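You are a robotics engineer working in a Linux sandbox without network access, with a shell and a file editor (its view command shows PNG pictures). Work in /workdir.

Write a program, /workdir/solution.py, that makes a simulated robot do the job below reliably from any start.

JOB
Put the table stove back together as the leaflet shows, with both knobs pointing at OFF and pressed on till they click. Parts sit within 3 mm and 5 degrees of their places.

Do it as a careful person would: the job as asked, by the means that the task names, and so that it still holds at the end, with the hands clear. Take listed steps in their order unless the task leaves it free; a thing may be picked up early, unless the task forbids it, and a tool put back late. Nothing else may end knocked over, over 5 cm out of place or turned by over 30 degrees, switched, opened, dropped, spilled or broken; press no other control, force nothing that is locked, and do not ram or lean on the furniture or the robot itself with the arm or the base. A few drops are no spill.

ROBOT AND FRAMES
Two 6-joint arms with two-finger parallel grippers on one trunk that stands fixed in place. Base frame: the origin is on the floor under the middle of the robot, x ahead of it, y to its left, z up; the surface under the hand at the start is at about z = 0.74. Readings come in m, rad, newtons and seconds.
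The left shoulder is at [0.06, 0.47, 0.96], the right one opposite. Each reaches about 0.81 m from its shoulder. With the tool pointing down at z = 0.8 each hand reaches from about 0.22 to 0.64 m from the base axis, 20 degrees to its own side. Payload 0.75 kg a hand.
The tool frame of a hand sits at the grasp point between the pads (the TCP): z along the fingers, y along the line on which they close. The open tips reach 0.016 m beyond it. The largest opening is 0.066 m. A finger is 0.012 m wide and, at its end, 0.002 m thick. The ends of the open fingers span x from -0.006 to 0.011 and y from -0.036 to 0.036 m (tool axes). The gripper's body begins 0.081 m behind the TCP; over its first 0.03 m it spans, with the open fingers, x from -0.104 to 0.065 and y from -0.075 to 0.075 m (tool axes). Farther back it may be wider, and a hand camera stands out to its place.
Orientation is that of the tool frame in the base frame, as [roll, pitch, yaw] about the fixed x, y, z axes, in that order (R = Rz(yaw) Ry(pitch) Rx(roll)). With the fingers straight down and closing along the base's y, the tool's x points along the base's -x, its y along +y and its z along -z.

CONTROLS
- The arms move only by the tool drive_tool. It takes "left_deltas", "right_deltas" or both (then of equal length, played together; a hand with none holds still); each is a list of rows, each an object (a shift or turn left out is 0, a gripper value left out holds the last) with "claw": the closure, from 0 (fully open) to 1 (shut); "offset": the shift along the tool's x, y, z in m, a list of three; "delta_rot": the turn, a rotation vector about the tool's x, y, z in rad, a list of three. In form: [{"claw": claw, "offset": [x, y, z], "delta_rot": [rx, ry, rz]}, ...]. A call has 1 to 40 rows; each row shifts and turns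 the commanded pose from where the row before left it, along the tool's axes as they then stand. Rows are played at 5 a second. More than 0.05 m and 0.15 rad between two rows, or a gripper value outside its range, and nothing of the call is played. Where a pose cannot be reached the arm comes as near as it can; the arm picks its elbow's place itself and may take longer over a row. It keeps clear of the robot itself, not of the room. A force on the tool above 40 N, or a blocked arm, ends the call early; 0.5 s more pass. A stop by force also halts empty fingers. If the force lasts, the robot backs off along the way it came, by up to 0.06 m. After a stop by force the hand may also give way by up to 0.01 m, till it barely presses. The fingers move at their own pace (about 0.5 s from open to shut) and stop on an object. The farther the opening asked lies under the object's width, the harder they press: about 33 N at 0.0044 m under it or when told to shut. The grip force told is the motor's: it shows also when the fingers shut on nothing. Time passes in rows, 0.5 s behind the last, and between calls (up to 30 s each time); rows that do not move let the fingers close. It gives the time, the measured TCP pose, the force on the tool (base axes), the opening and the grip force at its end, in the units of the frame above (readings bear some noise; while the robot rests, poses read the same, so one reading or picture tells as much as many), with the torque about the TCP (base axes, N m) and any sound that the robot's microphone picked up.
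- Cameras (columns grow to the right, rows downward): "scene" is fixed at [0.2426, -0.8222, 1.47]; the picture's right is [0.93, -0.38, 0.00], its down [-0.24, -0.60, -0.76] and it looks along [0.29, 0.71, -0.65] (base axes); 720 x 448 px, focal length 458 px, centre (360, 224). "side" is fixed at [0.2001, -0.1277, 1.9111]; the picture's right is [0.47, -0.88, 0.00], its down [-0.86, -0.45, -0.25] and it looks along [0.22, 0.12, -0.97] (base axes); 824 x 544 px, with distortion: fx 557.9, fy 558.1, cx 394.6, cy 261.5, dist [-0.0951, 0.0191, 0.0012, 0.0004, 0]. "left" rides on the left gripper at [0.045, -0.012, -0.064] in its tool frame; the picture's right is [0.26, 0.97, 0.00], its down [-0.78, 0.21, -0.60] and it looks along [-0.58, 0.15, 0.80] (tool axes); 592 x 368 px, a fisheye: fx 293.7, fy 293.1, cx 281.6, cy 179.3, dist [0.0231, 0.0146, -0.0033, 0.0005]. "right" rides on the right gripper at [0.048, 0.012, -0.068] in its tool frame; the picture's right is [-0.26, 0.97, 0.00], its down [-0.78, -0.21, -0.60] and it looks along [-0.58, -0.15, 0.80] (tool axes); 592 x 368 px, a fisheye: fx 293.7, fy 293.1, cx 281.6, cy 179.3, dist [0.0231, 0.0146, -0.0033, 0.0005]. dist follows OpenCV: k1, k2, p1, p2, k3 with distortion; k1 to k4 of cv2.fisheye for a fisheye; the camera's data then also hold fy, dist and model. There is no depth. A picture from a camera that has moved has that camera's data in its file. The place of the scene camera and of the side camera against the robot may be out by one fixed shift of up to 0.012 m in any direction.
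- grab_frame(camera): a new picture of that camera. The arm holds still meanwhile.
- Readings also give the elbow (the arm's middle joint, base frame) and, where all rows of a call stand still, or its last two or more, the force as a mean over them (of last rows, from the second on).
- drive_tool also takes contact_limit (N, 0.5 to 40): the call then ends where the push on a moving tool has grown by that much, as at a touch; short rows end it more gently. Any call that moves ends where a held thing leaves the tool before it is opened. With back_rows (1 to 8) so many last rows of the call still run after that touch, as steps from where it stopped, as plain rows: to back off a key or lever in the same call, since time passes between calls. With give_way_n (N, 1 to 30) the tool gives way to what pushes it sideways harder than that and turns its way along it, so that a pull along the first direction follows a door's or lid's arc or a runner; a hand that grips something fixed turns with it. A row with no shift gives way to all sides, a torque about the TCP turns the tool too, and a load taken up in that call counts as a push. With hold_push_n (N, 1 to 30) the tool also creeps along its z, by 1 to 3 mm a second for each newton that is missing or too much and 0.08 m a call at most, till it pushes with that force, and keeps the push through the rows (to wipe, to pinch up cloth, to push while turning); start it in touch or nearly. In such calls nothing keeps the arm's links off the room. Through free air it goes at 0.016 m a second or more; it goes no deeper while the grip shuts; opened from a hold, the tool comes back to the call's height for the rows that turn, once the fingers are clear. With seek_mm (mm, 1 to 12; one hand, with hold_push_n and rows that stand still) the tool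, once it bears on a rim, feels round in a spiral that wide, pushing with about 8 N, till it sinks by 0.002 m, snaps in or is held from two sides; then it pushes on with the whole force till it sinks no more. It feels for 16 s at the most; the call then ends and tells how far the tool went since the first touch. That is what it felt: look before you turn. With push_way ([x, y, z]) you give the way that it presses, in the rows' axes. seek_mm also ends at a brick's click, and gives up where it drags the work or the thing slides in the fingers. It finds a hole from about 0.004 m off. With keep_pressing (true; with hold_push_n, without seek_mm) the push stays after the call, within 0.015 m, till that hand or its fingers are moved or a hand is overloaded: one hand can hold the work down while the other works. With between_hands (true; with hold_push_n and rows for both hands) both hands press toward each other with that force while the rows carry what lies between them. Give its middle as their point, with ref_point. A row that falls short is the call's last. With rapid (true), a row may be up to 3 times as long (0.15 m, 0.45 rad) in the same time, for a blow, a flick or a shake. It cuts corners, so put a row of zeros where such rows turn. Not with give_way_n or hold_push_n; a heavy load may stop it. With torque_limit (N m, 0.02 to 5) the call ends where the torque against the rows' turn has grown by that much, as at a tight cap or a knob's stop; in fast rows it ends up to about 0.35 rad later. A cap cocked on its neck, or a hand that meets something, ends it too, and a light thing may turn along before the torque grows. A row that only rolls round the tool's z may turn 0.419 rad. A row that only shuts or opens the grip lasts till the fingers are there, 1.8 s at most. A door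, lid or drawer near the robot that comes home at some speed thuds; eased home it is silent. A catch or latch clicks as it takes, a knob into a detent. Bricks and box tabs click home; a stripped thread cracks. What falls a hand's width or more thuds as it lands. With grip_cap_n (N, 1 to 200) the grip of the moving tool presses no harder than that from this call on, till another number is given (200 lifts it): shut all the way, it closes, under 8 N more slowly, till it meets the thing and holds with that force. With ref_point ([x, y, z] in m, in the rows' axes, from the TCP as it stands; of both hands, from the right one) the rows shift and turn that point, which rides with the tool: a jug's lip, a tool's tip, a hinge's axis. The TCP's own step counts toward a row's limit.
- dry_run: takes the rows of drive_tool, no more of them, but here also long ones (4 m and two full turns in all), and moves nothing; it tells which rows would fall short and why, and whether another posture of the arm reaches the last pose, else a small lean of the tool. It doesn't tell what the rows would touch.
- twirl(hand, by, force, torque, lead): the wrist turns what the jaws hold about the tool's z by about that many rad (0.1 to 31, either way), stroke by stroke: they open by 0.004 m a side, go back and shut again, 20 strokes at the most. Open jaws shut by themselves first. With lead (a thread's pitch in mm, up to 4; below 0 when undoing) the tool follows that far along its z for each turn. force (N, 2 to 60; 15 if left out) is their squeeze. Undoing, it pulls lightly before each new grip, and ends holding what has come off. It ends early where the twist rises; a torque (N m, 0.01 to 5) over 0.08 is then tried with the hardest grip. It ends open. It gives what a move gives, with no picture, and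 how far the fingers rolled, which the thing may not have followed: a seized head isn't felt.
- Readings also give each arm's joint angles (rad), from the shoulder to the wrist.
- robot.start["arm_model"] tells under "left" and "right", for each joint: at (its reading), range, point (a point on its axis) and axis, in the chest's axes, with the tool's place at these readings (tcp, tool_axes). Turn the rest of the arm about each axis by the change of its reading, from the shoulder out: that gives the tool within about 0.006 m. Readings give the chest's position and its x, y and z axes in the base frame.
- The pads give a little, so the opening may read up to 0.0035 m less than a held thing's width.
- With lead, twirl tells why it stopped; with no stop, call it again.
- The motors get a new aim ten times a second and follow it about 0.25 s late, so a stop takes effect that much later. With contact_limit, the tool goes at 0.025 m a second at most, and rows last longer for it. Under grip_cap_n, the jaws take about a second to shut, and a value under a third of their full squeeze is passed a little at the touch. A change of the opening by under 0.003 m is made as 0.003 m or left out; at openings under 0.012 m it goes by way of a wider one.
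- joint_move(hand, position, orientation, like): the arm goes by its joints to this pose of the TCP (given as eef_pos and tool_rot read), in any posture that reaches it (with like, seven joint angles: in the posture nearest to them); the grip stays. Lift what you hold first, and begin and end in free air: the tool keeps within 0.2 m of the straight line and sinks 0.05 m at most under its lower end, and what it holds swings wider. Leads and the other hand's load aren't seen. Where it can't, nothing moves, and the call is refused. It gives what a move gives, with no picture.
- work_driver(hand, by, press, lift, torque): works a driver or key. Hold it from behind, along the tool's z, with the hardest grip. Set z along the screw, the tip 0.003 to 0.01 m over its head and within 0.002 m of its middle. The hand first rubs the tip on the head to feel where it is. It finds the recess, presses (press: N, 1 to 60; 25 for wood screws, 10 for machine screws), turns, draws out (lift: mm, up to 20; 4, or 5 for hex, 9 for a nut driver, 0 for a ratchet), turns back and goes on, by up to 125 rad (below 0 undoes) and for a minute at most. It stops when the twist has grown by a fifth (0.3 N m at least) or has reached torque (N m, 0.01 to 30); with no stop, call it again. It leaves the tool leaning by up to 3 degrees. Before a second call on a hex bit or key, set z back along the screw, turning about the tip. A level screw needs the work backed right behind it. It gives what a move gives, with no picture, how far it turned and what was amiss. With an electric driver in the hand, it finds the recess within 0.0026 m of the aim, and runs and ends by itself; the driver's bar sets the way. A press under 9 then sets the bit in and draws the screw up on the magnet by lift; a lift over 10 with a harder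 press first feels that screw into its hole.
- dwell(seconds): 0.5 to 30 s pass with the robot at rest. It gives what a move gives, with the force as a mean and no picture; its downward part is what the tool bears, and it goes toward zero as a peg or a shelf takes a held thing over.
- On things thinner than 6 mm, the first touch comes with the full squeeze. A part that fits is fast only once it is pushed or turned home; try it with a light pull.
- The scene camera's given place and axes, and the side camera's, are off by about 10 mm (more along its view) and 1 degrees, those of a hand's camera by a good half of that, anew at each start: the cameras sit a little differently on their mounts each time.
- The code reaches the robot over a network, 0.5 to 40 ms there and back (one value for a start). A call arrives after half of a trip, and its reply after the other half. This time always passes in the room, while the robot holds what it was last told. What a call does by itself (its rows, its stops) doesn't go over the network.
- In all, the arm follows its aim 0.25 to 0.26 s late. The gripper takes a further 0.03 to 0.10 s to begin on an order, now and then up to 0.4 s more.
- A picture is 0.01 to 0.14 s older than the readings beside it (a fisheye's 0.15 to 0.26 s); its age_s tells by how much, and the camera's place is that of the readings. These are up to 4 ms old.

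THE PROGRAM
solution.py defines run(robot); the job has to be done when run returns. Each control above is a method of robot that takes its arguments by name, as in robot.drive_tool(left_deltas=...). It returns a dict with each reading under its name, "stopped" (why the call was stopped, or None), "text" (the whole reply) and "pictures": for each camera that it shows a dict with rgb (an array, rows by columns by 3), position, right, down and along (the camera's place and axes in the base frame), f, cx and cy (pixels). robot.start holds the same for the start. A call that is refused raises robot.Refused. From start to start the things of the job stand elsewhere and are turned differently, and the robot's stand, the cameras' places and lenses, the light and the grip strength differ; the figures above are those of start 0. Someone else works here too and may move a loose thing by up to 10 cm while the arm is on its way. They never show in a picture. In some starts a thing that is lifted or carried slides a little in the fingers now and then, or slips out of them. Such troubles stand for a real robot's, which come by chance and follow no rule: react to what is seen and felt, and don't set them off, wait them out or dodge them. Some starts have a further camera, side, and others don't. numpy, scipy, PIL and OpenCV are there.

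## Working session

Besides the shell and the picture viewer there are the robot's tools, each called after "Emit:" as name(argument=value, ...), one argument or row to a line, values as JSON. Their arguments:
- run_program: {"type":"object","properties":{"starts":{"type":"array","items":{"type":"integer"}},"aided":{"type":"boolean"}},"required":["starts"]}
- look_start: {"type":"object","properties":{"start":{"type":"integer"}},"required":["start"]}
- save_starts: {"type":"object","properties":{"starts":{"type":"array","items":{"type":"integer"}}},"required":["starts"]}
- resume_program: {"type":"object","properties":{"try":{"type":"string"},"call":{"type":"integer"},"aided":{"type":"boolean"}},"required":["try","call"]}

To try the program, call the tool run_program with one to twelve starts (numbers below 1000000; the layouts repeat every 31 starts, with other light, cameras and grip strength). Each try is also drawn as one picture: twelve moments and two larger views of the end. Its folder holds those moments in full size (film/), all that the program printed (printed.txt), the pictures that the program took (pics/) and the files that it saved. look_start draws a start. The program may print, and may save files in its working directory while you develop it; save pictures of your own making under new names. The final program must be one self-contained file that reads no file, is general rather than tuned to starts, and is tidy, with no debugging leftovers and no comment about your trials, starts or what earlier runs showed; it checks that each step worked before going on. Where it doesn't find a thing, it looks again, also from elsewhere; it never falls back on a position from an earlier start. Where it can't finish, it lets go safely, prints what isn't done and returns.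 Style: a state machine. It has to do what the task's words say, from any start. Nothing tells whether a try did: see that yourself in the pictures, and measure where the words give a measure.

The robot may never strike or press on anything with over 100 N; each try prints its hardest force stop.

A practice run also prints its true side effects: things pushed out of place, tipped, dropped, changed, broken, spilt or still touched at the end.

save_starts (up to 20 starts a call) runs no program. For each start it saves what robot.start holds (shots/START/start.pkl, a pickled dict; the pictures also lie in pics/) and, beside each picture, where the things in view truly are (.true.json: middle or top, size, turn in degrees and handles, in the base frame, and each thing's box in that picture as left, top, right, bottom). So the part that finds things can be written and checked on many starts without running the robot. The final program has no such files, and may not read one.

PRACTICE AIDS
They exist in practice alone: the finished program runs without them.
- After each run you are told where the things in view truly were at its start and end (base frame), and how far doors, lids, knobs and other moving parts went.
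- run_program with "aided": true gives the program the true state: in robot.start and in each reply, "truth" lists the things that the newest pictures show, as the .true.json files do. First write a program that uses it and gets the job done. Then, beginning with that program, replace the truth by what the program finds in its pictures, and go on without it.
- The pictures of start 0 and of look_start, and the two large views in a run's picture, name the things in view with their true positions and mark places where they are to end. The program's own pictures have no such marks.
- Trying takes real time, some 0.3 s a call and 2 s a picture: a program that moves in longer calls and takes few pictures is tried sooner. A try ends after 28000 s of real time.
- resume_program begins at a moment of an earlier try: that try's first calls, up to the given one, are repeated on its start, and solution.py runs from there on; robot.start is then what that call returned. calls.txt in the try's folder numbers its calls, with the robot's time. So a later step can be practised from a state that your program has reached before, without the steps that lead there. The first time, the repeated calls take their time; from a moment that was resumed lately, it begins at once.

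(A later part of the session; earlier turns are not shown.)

```bash
cd /workdir/dev; ls; cat mk.sh; wc -l p*.py; cat x6.py; cat n.sh
```

```text
base0.py
bundle.py
cam0.py
caps.pkl
dbg.py
ex1.py
ex2.py
ex3.py
ex4.py
ex5.py
ex6.py
ex7.py
ex8.py
ex9.py
final_before_tidy.py
good_034
h1.py
h2.py
h3.py
hooks.py
k0.py
kin0.py
mk.sh
mounts.pkl
mounts2.pkl
n.sh
p0_head.py
p1_geom.py
p2_shape.py
p3_view.py
p4_old.py
p4_things.py
p5_arm.py
p6_old.py
p6_room.py
p7_find.py
p8_job.py
sh.py
sheet.py
show.py
stovefit.pkl
t1.py
t2.py
t3.py
t_bowl.py
t_bowl2.py
t_bowl3.py
t_c.py
t_det.py
t_end.py
t_far.py
t_fing.py
t_fing2.py
t_flip.py
t_h2.py
t_hand.py
t_k2.py
t_kh.py
t_kin.py
t_kin2.py
t_knob.py
t_lib.py
t_model.py
t_model2.py
t_plan.py
t_play.py
t_pre.py
t_push.py
t_r.py
t_rel.py
t_shapes.py
t_sp0.py
t_sp1.py
t_sp2.py
t_stove.py
t_sur.py
t_sur2.py
v0.py
x0.py
x1.py
x2.py
x3.py
x4.py
x5.py
x6.py
#!/bin/bash
# mk.sh dev | final [extra files]
cd /workdir/dev; M="p1_geom.py p2_shape.py p3_view.py p4_things.py p5_arm.py p6_room.py p7_find.py p8_job.py"
if [ "$1" = final ]; then cat p0_head.py $M | grep -v '#dbg$' > ../solution.py; else shift; cat $M hooks.py "$@" > ../solution.py; fi
python -m py_compile ../solution.py
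    13 p0_head.py
   103 p1_geom.py
   118 p2_shape.py
   216 p3_view.py
    64 p4_old.py
   224 p4_things.py
   196 p5_arm.py
    81 p6_old.py
   223 p6_room.py
   187 p7_find.py
   538 p8_job.py
  1963 total

# test: get burners and caps upside down first
STAGE = {}; HOME = {}
_goals, _spigot, _let_go, _choose = Room.goals, side_up, Job.let_go, Job.choose
def spot_goals(room, part, tilt):
    x, y = HOME[part]; n = int(abs(x * 1e4)) % 2
    z = BOARD_Z
    if n: x, y, z = *apply(room.stove, [-0.15, 0.33 if part.side == 'left' else -0.37, 0])[:2], BOARD_Z
    return [(pose([x, y, z]) @ ALL_TURNS @ part.kind.resting(np.zeros(3), rot_y(tilt)), 0, False)]
def goals(room, part):
    st = STAGE.setdefault(part, 0); HOME.setdefault(part, apply(part.place, part.kind.middle)[:2]); k = part.kind
    if k.family == 'burner' and st < 2:
        if tilt_of(part.place) < 35 * DEG: return room.stands(part, TURNING_STANDS, [k.righted[0], -k.righted[0]], 0)
        if tilt_of(part.place) < 120 * DEG: return room.stands(part, TURNING_STANDS, [math.pi], 0)
        return spot_goals(room, part, math.pi)
    if k.family == 'cap' and st == 1:
        return spot_goals(room, part, math.pi if tilt_of(part.place) > 2 else 0)
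    return _goals(room, part)
Room.goals = goals
def side_up(view, kind, place):
    st = STAGE.get(JOB[0].part, 0)
    if kind.family == 'cap' and st == 0 and tilt_of(place) < 1.5: return place @ CAP_OVER
    return _spigot(view, kind, place)
def let_go(self):
    p = self.part; p.tries = 1
    if p.kind.family == 'cap': STAGE[p] += 1
    if p.kind.family == 'burner' and (tilt_of(self.plan.goal) > 2 or STAGE[p] >= 2): STAGE[p] += 1
    return _let_go(self)
Job.let_go = let_go
def choose(self):
    for p in self.room.parts[:2]: p.centred = True
    if all(p.seated for p in self.room.parts[:6]): return None
    return _choose(self)
Job.choose = choose
#!/bin/bash
# n.sh run [pattern]
for r in /workdir/runs/$1; do echo "== $r"; grep -v -E '   stove (left|right)|^ *[0-9]+ p[0-9-]+ (choose|approach|carry|let_go|withdraw|set_down|lay_bowl|press|survey|calibrate) |adopt' $r/notes.txt | awk '!(/  plan / && prev==$4$5$6){print} /  plan /{prev=$4$5$6}' | sed -E 's/^ *[0-9]+ //; s/ +/ /g; s/\[ /[/g; s/ \]/]/g' | grep -E "${2:-.}"; done
```

```bash
cd /workdir/dev; ./n.sh 036_start47 'plan|NO PLAN|pre ' | head -80
```

```text
== /workdir/runs/036_start47
p21 plan left cost 0.15 lean 25>35 final True
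p22 pre left drip bowl s0.67 q0.83/52 at [-173.2 381.6 -51.5] tilt 1 moved [2.5 0.5 -0.7]
p22 plan left cost 0.16 lean 25>35 final True
p25 plan right cost 0.19 lean 25>35 final True
p26 pre right drip bowl s0.75 q0.87/80 at [-169.2 -355.4 -50.6] tilt 0 moved [-0.2 0.4 0.2]
p29 plan left cost 0.34 lean 15>64 final False
p30 pre left small burner s0.72 q0.89/58 at [-197.9 200. -40.] tilt 1 moved [-1.4 -0.1 0.4]
p37 plan left cost 0.53 lean 46>55 final False
p38 pre left small burner s0.71 q0.92/47 at [-71.7 171.7 20.2] tilt 80 moved [1.4 1.5 -0.]
p38 plan left cost 0.54 lean 45>55 final False
p41 plan left cost 0.69 lean 0>0 final False
p42 pre left small burner s0.66 q0.80/56 at [-70.8 169. 22.9] tilt 178 moved [0.9 1.3 2.6]
p42 plan left cost 0.38 lean 0>0 final False
p45 plan left cost 2.12 lean 35>66 final False
p46 pre left small burner s0.64 q0.81/46 at [-198.1 199.5 -39.5] tilt 179 moved [-1.3 -1. -1.6]
p49 plan left cost 0.92 lean 34>45 final True
p50 pre left small burner s0.77 q0.90/76 at [-69.9 170.3 21.2] tilt 80 moved [2.2 0.4 1.1]
p50 plan left cost 0.93 lean 35>45 final True
p53 plan right cost 0.27 lean 10>58 final False
p54 pre right large burner s0.71 q0.89/51 at [-214.1 -194.6 -40.1] tilt 1 moved [0.7 0.5 -0.2]
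p57 plan right cost 3.63 lean 60>60 final False
p58 pre right large burner s0.67 q0.89/40 at [-72. -170.1 24.1] tilt 66 moved [0.1 1.6 1.4]
p58 NO PLAN
p60 plan right cost 3.27 lean 59>60 final False
p61 pre right large burner s0.66 q0.89/39 at [-72.4 -170.7 24.] tilt 66 moved [0.5 0.9 0.5]
p61 NO PLAN
p63 plan right cost 3.39 lean 59>60 final False
p64 pre right large burner s0.65 q0.85/41 at [-72.3 -170.5 24.2] tilt 66 moved [0.6 1. 1.3]
p64 NO PLAN
p67 pre right large burner s0.68 q0.90/43 at [-72.1 -170.4 24.3] tilt 65 moved [0.6 1.2 1.2]
p67 NO PLAN
p69 plan right cost 3.35 lean 60>60 final False
p70 pre right large burner s0.66 q0.86/43 at [-72.3 -170.7 24.2] tilt 65 moved [0.6 0.9 0.9]
p70 NO PLAN
p72 plan right cost 3.31 lean 59>60 final False
p73 pre right large burner s0.68 q0.90/43 at [-72.2 -170.7 24.2] tilt 65 moved [0.8 0.8 0.9]
p73 NO PLAN
p75 plan right cost 3.36 lean 59>60 final False
p76 pre right large burner s0.67 q0.89/41 at [-72.1 -170.8 24.1] tilt 66 moved [0.9 0.6 1.]
p76 NO PLAN
```

```bash
cd /workdir/dev; cat p0_head.py p1_geom.py p2_shape.py p4_things.py
```

```text
"""Puts the table stove together: drip bowls, burners, caps, pan supports, and last the knobs, pointing at OFF.

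The hands' cameras find everything, by fitting the known outlines of stove and parts to the edges in their
pictures. The stove also serves to calibrate both arms. Each part is looked at before it is taken, in the
fingers, and in its seat; a step that did not work is done again. The states are the methods of Job:

    calibrate > survey > choose > (find >) approach > take > carry > lay_bowl or set_down (> press)
    > let_go > withdraw (> check_bowl > push_bowl) > choose > ... > inspect > finish

A wedged bowl leads to slide_bowl, a stove that may have moved to check_stove, and a hindered move or a lost
grip to recover, put_back and let_down.
"""

import itertools
import math

import cv2
import numpy as np
from scipy.spatial.transform import Rotation

# ---------------------------------------------------------------------------
# Poses: 4 x 4 matrices, lengths in metres, angles in radians
# ---------------------------------------------------------------------------

UP = np.array([0.0, 0.0, 1.0])
DEG = math.pi / 180
MM = 0.001


def rot(vector):
    return cv2.Rodrigues(np.asarray(vector, float))[0]


def rotvec(matrix):
    return Rotation.from_matrix(matrix).as_rotvec()


def rot_x(angle):
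    c, s = math.cos(angle), math.sin(angle)
    return np.array([[1.0, 0, 0], [0, c, -s], [0, s, c]])


def rot_y(angle):
    c, s = math.cos(angle), math.sin(angle)
    return np.array([[c, 0, s], [0, 1.0, 0], [-s, 0, c]])


def rot_z(angle):
    c, s = math.cos(angle), math.sin(angle)
    return np.array([[c, -s, 0], [s, c, 0], [0, 0, 1.0]])


def pose(position=(0, 0, 0), axes=None):
    result = np.eye(4)
    result[:3, 3] = position
    if axes is not None:
        result[:3, :3] = axes
    return result


def inverse(frame):
    return pose(-frame[:3, :3].T @ frame[:3, 3], frame[:3, :3].T)


def apply(frame, points):
    return np.asarray(points, float) @ frame[:3, :3].T + frame[:3, 3]


def nudged(frame, step):
    """The frame shifted by step[:3] and turned by step[3:], both in its own axes."""
    return frame @ pose(step[:3], rot(step[3:]))


def difference(frame, other):
    """The step that nudges the frame onto the other."""
    between = inverse(frame) @ other
    return np.concatenate([between[:3, 3], rotvec(between[:3, :3])])


def shifted(frame, shift):
    return pose(frame[:3, 3] + shift, frame[:3, :3])


def blend(start, end, share):
    turn = rotvec(start[:3, :3].T @ end[:3, :3])
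    return pose(start[:3, 3] + share * (end[:3, 3] - start[:3, 3]), start[:3, :3] @ rot(share * turn))


def norm(vector):
    return float(np.linalg.norm(vector))


def unit(vector):
    return vector / (np.linalg.norm(vector, axis=-1, keepdims=True) + 1e-12)


def wrap(angle, period=2 * math.pi):
    return (angle + period / 2) % period - period / 2


def tilt_of(frame):
    return math.acos(max(-1.0, min(1.0, frame[2, 2])))


def swing(start, end):
    """The shortest turn that takes one direction to another."""
    axis = np.cross(start, end)
    if norm(axis) < 1e-9 and start @ end < 0:
        return rot(unit(np.cross(start, [0.6, 0.7, 0.3])) * math.pi)
    return rot(unit(axis) * math.atan2(norm(axis), start @ end))


def yaw_of(frame):
    axes = swing(frame[:3, 2], UP) @ frame[:3, :3]
    return math.atan2(axes[1, 0], axes[0, 0])


# ---------------------------------------------------------------------------
# Shapes: the edges by which each thing is known in a picture (sizes in mm)
# ---------------------------------------------------------------------------

NONE, ANY, DARK, LIGHT, BRASS = range(-1, 4)


def contrast(slopes, kinds):
    """How well changes of colour across edges, inward, suit their kinds. Brass is yellow, or else it glares."""
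    brighter = slopes.mean(-1)
    brass = np.maximum(slopes @ np.float32([0.6, 0.4, -1]), 0.7 * brighter)
    return np.choose(kinds, [np.sqrt((slopes * slopes).mean(-1)), -brighter, brighter, brass])


class Shape:
    """Points on edges, each with the normals of its two faces and the contrast that it shows."""

    def __init__(self):
        self.table = np.zeros((0, 18))
        self.cylinders, self.screens = [], []
        self.colour, self.surface, self.normals = None, np.zeros((0, 3)), np.zeros((0, 3))

    def paint(self, colour, rings):
        """Rings (radius, z, rise of the normal) of points on the surface that show a colour."""
        spokes = [(rot_z(k * math.pi / 4)[:, 0], *ring) for ring in rings for k in range(8)]
        self.colour = colour
        self.surface = np.array([radius * out + z * UP for out, radius, z, _ in spokes]) * MM
        self.normals = np.array([rise * UP if rise else out for out, _, _, rise in spokes])

    def painted(self, view, place):
        """The coloured points that face the camera."""
        eye = apply(inverse(place), view.camera[:3, 3])
        return self.surface[((unit(eye - self.surface) * self.normals).sum(1) > 0.3) & ~self.hides(self.surface, eye)]

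    def add(self, points, tangents, face_a, face_b, outward, fillet, rim, crease):
        """rim is the contrast where one face is in view, crease where both are."""
        rows = np.zeros((len(points), 18))
        for k, value in enumerate((points * MM, tangents, face_a, face_b, outward)):
            rows[:, 3 * k:3 * k + 3] = value
        rows[:, 15:] = fillet * MM, rim, crease
        self.table = np.vstack([self.table, rows])

    def circle(self, radius, z, count, facing, rim, crease=NONE, wall=1, fillet=0.0, centre=(0, 0)):
        """The edge between a level face (facing up or down) and a wall that faces out (1) or in (-1)."""
        angle = (np.arange(count) + 0.5) * 2 * math.pi / count
        radial = np.stack([np.cos(angle), np.sin(angle), 0 * angle], 1)
        points = np.array([*centre, z - facing * fillet]) + (radius - wall * fillet) * radial
        self.add(points, np.cross(UP, radial), facing * UP, wall * radial, wall * radial + facing * UP,
                 fillet, rim, crease)

    def cylinder(self, radius, low, high, count, rim, crease=NONE, fillet=0.0, centre=(0, 0), ends=(1, -1)):
        for facing in ends:
            self.circle(radius, high if facing > 0 else low, count, facing, rim, crease, 1, fillet, centre)
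        self.cylinders.append((np.array(centre) * MM, radius * MM, low * MM, high * MM, rim))

    def line(self, start, end, count, face_a, face_b, rim, crease=NONE, fillet=0.0, outward=None):
        start, end, face_a, face_b = (np.array(v, float) for v in (start, end, face_a, face_b))
        share = (np.arange(count)[:, None] + 0.5) / count
        points = start + share * (end - start) - fillet * (face_a + face_b)
        self.add(points, unit(end - start), face_a, face_b, face_a + face_b if outward is None else outward,
                 fillet, rim, crease)

    def mark(self, corners, z, counts, contrast):
        """A flat mark on a level face; its corners run anticlockwise."""
        for k, count in enumerate(counts):
            start, end = np.array([*corners[k], z]), np.array([*corners[(k + 1) % len(corners)], z])
            self.line(start, end, count, UP, UP, NONE, contrast, outward=np.cross(end - start, UP))

    def plate(self, corners, counts, thickness, heading, contrast, fillet=0.0):
        """An upright plate; its corners (along the heading, up) run anticlockwise."""
        along, across = rot_z(heading)[:, 0], rot_z(heading)[:, 1]
        for k, count in enumerate(counts):
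            start, end = (c[0] * along + c[1] * UP for c in (corners[k], corners[(k + 1) % len(corners)]))
            for side in (across, -across):
                half = side * thickness / 2
                self.line(start + half, end + half, count, side, unit(np.cross(across, end - start)), contrast,
                          fillet=fillet)

    def outline(self, view, place):
        """Points, tangents and contrasts of the edges that face the camera; the inside is on the left."""
        table, eye = self.table, apply(inverse(place), view.camera[:3, 3])
        sight = unit(table[:, :3] - eye)
        shown = ((sight * table[:, 6:9]).sum(1) < 0).astype(int) + ((sight * table[:, 9:12]).sum(1) < 0)
        kinds = np.choose(shown, [NONE, table[:, 16], table[:, 17]]).astype(int)
        normal = unit(np.cross(sight, table[:, 3:6]))
        outward = np.where((shown == 2)[:, None] & (table[:, 15:16] == 0), table[:, 12:15] - table[:, 6:9] * (
            table[:, 12:15] * table[:, 6:9]).sum(1, keepdims=True), table[:, 12:15])
        sign = np.sign((normal * outward).sum(1, keepdims=True))
        bulge = np.where((shown == 1)[:, None], normal * sign, unit(table[:, 12:15]))
        points, tangents, kinds = [table[:, :3] + bulge * table[:, 15:16]], [table[:, 3:6] * sign], [kinds]
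        for centre, radius, low, high, rim in self.cylinders:
            toward = eye[:2] - centre
            if norm(toward) > 1.3 * radius and high - low > 5 * MM:
                heights = np.linspace(low + 2 * MM, high - 2 * MM, max(2, round((high - low) / (3 * MM))))
                for side in (1, -1):
                    angle = math.atan2(toward[1], toward[0]) + side * math.acos(radius / norm(toward))
                    points.append(np.array([*centre, 0]) + radius * rot_z(angle)[:, 0] + heights[:, None] * UP)
                    tangents.append(np.tile(side * UP, (len(heights), 1)))
                    kinds.append(np.full(len(heights), rim))
        points, tangents, kinds = np.concatenate(points), np.concatenate(tangents), np.concatenate(kinds)
        keep = (kinds != NONE) & ~self.hides(points, eye)
        return points[keep], tangents[keep], kinds[keep]

    def hides(self, points, eye, foreign=False):
        """Which points lie behind the shape's cylinders, or, if they are not its own, behind its screens."""
        margin = (1.5 if foreign else -0.8) * MM
        ray = eye - points
        rise = np.where(abs(ray[:, 2]) < 1e-9, 1e-9, ray[:, 2])
        hidden = np.zeros(len(points), bool)
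        for centre, radius, low, high, *_ in self.cylinders + self.screens * foreign:
            enter, leave = np.sort([(low - margin - points[:, 2]) / rise, (high + margin - points[:, 2]) / rise], 0)
            enter, leave = np.maximum(enter, 0), np.minimum(leave, 1)
            offset, flat = points[:, :2] - centre, ray[:, :2]
            nearest = np.clip(-(offset * flat).sum(1) / ((flat * flat).sum(1) + 1e-12), enter, leave)
            hidden |= (enter < leave) & (np.linalg.norm(offset + nearest[:, None] * flat, axis=1) < radius + margin)
        return hidden



# ---------------------------------------------------------------------------
# The stove and its parts. The stove's frame lies in the middle of its top,
# x pointing to OFF; a part's frame lies in the middle of its foot.
# ---------------------------------------------------------------------------

TABLE_Z, BOARD_Z, STOVE_Z = 0.740, 0.748, 0.808
STOVE_CORNERS = np.array([(-130, -235, 0), (130, -235, 0), (130, 235, 0), (-130, 235, 0)]) * MM
WELLS = {'left': (25.2, 122.4), 'right': (25.2, -122.4)}
SPINDLES = {'left': (-96.8, 33.1), 'right': (-96.8, -33.1)}
JET_RADII = {'left': 7.1, 'right': 9.1}
BOWL_WALL = np.array([(2, 45), (14, 58.5), (18.6, 62)]) * MM  # heights and radii of its inside
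LUG = (64.5, 64.5)  # four lugs stand round each well, on its diagonals


def stove_shape(filled=()):
    """filled names the sides whose well has got its bowl."""
    shape = Shape()
    shape.mark(STOVE_CORNERS[:, :2] / MM, 0, (14, 24, 14, 24), ANY)
    for side, (x, y) in SPINDLES.items():
        shape.mark([(-78, y - 1.2), (-55.4, y - 1.2), (-55.4, y + 1.2), (-78, y + 1.2)], 0, (5, 1, 5, 1), DARK)
        shape.cylinder(2.7, 0, 15.1, 6, BRASS, centre=(x, y), ends=(1,))
        shape.cylinder(JET_RADII[side], -12, 2, 14, BRASS, fillet=1.5, centre=WELLS[side], ends=(1,))
        if side not in filled:
            shape.circle(66.55, -0.45, 48, 1, DARK, DARK, centre=WELLS[side])
    return shape


def jet_shape(side):
    shape = Shape()
    shape.cylinder(JET_RADII[side], -12, 2, 24, BRASS, fillet=1.5, ends=(1,))
    return shape


def bowl_shape():
    shape = Shape()
    shape.circle(75, 18.6, 72, 1, ANY, ANY)
    shape.circle(63.6, 18.6, 56, 1, ANY, ANY, wall=-1)
    shape.circle(20.7, 2, 28, 1, ANY, ANY, wall=-1)
    shape.screens = [(np.zeros(2), 0.075, 0.016, 0.0186), (np.zeros(2), 0.055, 0, 0.016)]
    return shape


def burner_shape(radius):
    shape = Shape()
    shape.cylinder(radius, 30, 41, 40, BRASS, fillet=0.2)
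    shape.cylinder(17, 0, 30, 24, ANY, ends=(-1,), fillet=1)
    shape.circle(13.45, 41, 20, 1, ANY, wall=-1)
    shape.paint(BRASS, [((radius + 13.45) / 2, 41, 1), (radius, 35.5, 0), ((radius + 17) / 2, 30, -1)])
    return shape


def cap_shape(radius):
    shape = Shape()
    shape.cylinder(radius, 6.5, 14, 48, DARK, LIGHT, fillet=2, ends=(1,))
    shape.circle(radius, 6.5, 48, -1, DARK, fillet=2)
    shape.paint(DARK, [(radius - 3, 14, 1), (radius, 10, 0), (radius - 3, 6.5, -1)])
    return shape


def support_shape():
    shape = Shape()
    for facing, z in ((1, 7.1), (-1, 0)):
        shape.circle(87, z, 56, facing, DARK)
        shape.circle(82.1, z, 56, facing, DARK, wall=-1)
    corners = [(37.4, 31.8), (80.9, 26), (80.9, 9), (86.8, 9), (86.8, 34), (83, 38), (37.4, 37)]
    for k in range(4):
        shape.plate(corners, (6, 3, 0, 4, 0, 7, 1), 4.7, k * math.pi / 2, DARK)
    return shape


def knob_shape():
    shape = Shape()
    shape.cylinder(17, 0, 18, 36, DARK, fillet=1.5)
    shape.mark([(2.4, -1.5), (14.6, -1.5), (14.6, 1.5), (2.4, 1.5)], 29, (6, 2, 6, 2), LIGHT)
    shape.paint(DARK, [(12, 18, 1), (17, 9, 0)])
    return shape


PAD = np.array([4.5, 0, 12]) * MM
ALL_TURNS = np.array([pose(axes=rot_z(k * DEG)) for k in range(0, 360, 10)])
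TURNS_BETWEEN_LUGS = np.array([pose(axes=rot_z(k * DEG)) for k in range(0, 360, 10) if abs(k % 90 - 45) > 10])


def tool_axes(heading, lean=0.0, roll=0.0):
    """Fingers down, leaning toward the heading, with the camera under the leaning hand."""
    return rot_z(heading) @ rot_y(-lean) @ rot_x(roll) @ np.diag([-1.0, 1.0, -1.0])


def grasp_at(point, heading, lean, roll=0.0):
    """The tool's pose with its pads at the point."""
    axes = tool_axes(heading, lean, roll)
    return pose(np.array(point) * MM - axes @ PAD, axes)


def leaning_grasps(most, point_at, headings=(0,)):
    """Grasps (the tool as the part is taken, carried and set down, and a cost) that lean more and more."""
    grasps = []
    for heading, lean in itertools.product(headings, np.arange(0, most + 1, 5) * DEG):
        grasp = grasp_at(point_at(lean), heading, lean)
        grasps.append((grasp, grasp, grasp, 0.3 * lean + 0.6 * lean ** 2))
    return grasps


def upturned_grasps(height):
    """Grasps on the rim of a part that lies upside down, with the camera under the leaning hand or over it."""
    grasps = []
    for lean in span(60 * DEG, 5 * DEG):
        point = 0, 0, 1 + 4 * math.cos(lean) + 5 * abs(math.sin(lean))
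        grasp = pose([0, 0, height * MM], rot_y(math.pi)) @ grasp_at(point, 0, lean)
        grasps.append((grasp, grasp, grasp, 0.6 * lean ** 2))
    return grasps


def bowl_grasps():
    """One finger deep inside the wall and one under the flange: the bowl hangs between three points."""
    grasps = []
    for side, take, give in itertools.product((1, -1), (25, 30), (30, 35, 40)):
        stages = ((-60 - 0.04 * take, 9.1 + 0.1 * take, take), (-59.7, 13.4, 52.5), (-61, 13.5, give))
        tools = [grasp_at((0, y, z), (1 - side) * math.pi / 2, 0, side * roll * DEG) for y, z, roll in stages]
        grasps.append((*tools, 0.02 * (take - 25) + 0.02 * abs(give - 35)))
    return grasps


class Kind:
    """What is known of a kind of part (sizes in mm).

    profile: the radii and heights of its hull. tilts: the ways in which it rests, in degrees.
    repeat: the turn about its axis that leaves it the same, 0 where it is round.
    widths: the openings at which it is held. opening: the opening with which the hand goes over it.
    mouth, seat: the heights of its foot over the stove where it first meets it and where it is home.
    righted: the tilts at which it may be let go when it is turned over from upside down."""

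    def __init__(self, name, shape, profile, tilts, repeat, grasps, widths, opening, mouth, seat, righted=()):
        self.name, self.family, self.shape, self.profile = name, name.split()[-1], shape, np.array(profile) * MM
        self.radius, self.height = self.profile.max(0)
        self.hull = np.array([rot_z(k * math.pi / 6) @ [r, 0, z] for r, z in self.profile for k in range(12)])
        self.middle = self.height / 2 * UP
        self.tilts, self.repeat = np.array(tilts) * DEG, repeat * DEG
        self.turns = ALL_TURNS[::repeat // 10 or 1]
        self.takes, self.holds, self.gives, self.costs = (np.array(column) for column in zip(*grasps))
        self.widths, self.opening = np.array(widths) * MM, opening * MM
        self.mouth, self.seat, self.righted = mouth * MM, seat * MM, np.array(righted) * DEG

    def resting(self, spot, axes):
        """The part's frame when it rests so turned, its middle over a spot on a level face."""
        place = pose(spot - axes @ self.middle * [1, 1, 0], axes)
        return shifted(place, -(self.hull @ axes[2]).min() * UP)

    def postures(self, spot):
        """The part resting over a spot in all the ways that it can."""
        yaws = np.arange(0, self.repeat, 15 * DEG) if self.repeat else [0]
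        return [self.resting(spot, rot_z(way) @ rot_y(tilt) @ rot_z(yaw)) for tilt in self.tilts
                for way in np.arange(0, 360, 20 if 0 < tilt < 3 else 360) * DEG for yaw in yaws]


def burner_kind(size, radius):
    lying = math.atan2(30, radius - 17) / DEG
    return Kind(size + ' burner', burner_shape(radius), [(17, 0), (radius, 30), (radius, 41)],
                (0, 16, lying - 14, lying, 180), 0, leaning_grasps(90, lambda lean: (0, 0, 35.5)) + upturned_grasps(41),
                (2 * radius - 4, 2 * radius + 1.5), 66, 2.5, -23, (lying,))


def cap_kind(size, radius):
    return Kind(size + ' cap', cap_shape(radius), [(12, 0), (radius, 6.5), (radius, 14)],
                (0, math.atan2(6.5, radius - 11) / DEG), 0,
                leaning_grasps(65, lambda lean: (0, 0, 7 + 4 * math.cos(lean) + 5 * math.sin(lean)))
                + upturned_grasps(14), (2 * radius - 4, 2 * radius + 1.5), 66, 17.8, 11, (55, 65, 72))


BOWL = Kind('drip bowl', bowl_shape(), [(45, 0), (75, 16.6), (75, 18.6)], (0,), 0,
            bowl_grasps(), (0.6, 15), 22, 10, -16.6)
BURNERS = {'left': burner_kind('small', 23), 'right': burner_kind('large', 29)}
CAPS = {'left': cap_kind('small', 23), 'right': cap_kind('large', 29)}
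CAP_OVER = pose([0, 0, 0.0205], rot_y(math.pi))
SUPPORT = Kind('pan support', support_shape(), [(87, 0), (87, 38)], (0,), 90,
               leaning_grasps(60, lambda lean: (-48, 0, 33)), (2.5, 7), 26, 8, 0)
KNOB = Kind('knob', knob_shape(), [(17, 0), (17, 29)], (0,), 360,
            leaning_grasps(45, lambda lean: (0, 0, 22.3 + 4 * math.cos(lean) + 5 * math.sin(lean)), (0, math.pi)),
            (6, 11), 26, 16, 1.5)


class Part:
    """A part, the side on which it belongs, and its place in the room (None while that is unknown)."""

    def __init__(self, kind, side):
        self.kind, self.side = kind, side
        self.place, self.score, self.last_seen = None, 0, None
        self.seated, self.clicked, self.centred = False, False, kind is not BOWL
        self.tries, self.failures, self.pushes = 0, [], []

    def __str__(self):
        return f'{self.side} {self.kind.name}'

    def start(self):
        """The part's frame for a grasp: level if it is nearly so, and, if it is round, with a level y axis."""
        axes = self.place[:3, :3]
        tilted = norm(axes[:2, 2]) > math.sin(7 * DEG)
        if self.kind.radius < 0.04 and not tilted:
            axes = swing(axes[:, 2], np.sign(axes[2, 2]) * UP) @ axes
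        if not self.kind.repeat:
            axes = swing(UP, axes[:, 2]) @ rot_z(math.atan2(axes[1, 2], axes[0, 2]) if tilted else 0)
        top = self.kind.height * UP
        return pose(apply(self.place, top) - axes @ top, axes)

    def seat(self, stove):
        x, y = (SPINDLES if self.kind is KNOB else WELLS)[self.side]
        return stove @ pose((x * MM, y * MM, self.kind.seat), rot_z(45 * DEG if self.kind is SUPPORT else 0))

    def sits(self, stove, slack=0.0045):
        """Whether the part, as last seen, is in its seat."""
        if self.place is None:
            return False
        seen = inverse(self.seat(stove)) @ self.place
        off = apply(seen, self.kind.height * UP) - self.kind.height * UP
        turned = abs(wrap(yaw_of(seen), self.kind.repeat)) if self.kind.repeat else 0
        return (norm(off[:2]) < slack and abs(off[2]) < 0.0048 and turned < 4.5 * DEG
                and tilt_of(seen) < (2.5 if self.kind.radius > 0.04 else 8) * DEG)


def parts_in_order():
    steps = dict.fromkeys(WELLS, BOWL), BURNERS, CAPS, dict.fromkeys(WELLS, SUPPORT), dict.fromkeys(SPINDLES, KNOB)
    return [Part(kind, side) for step in steps for side, kind in step.items()]
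```

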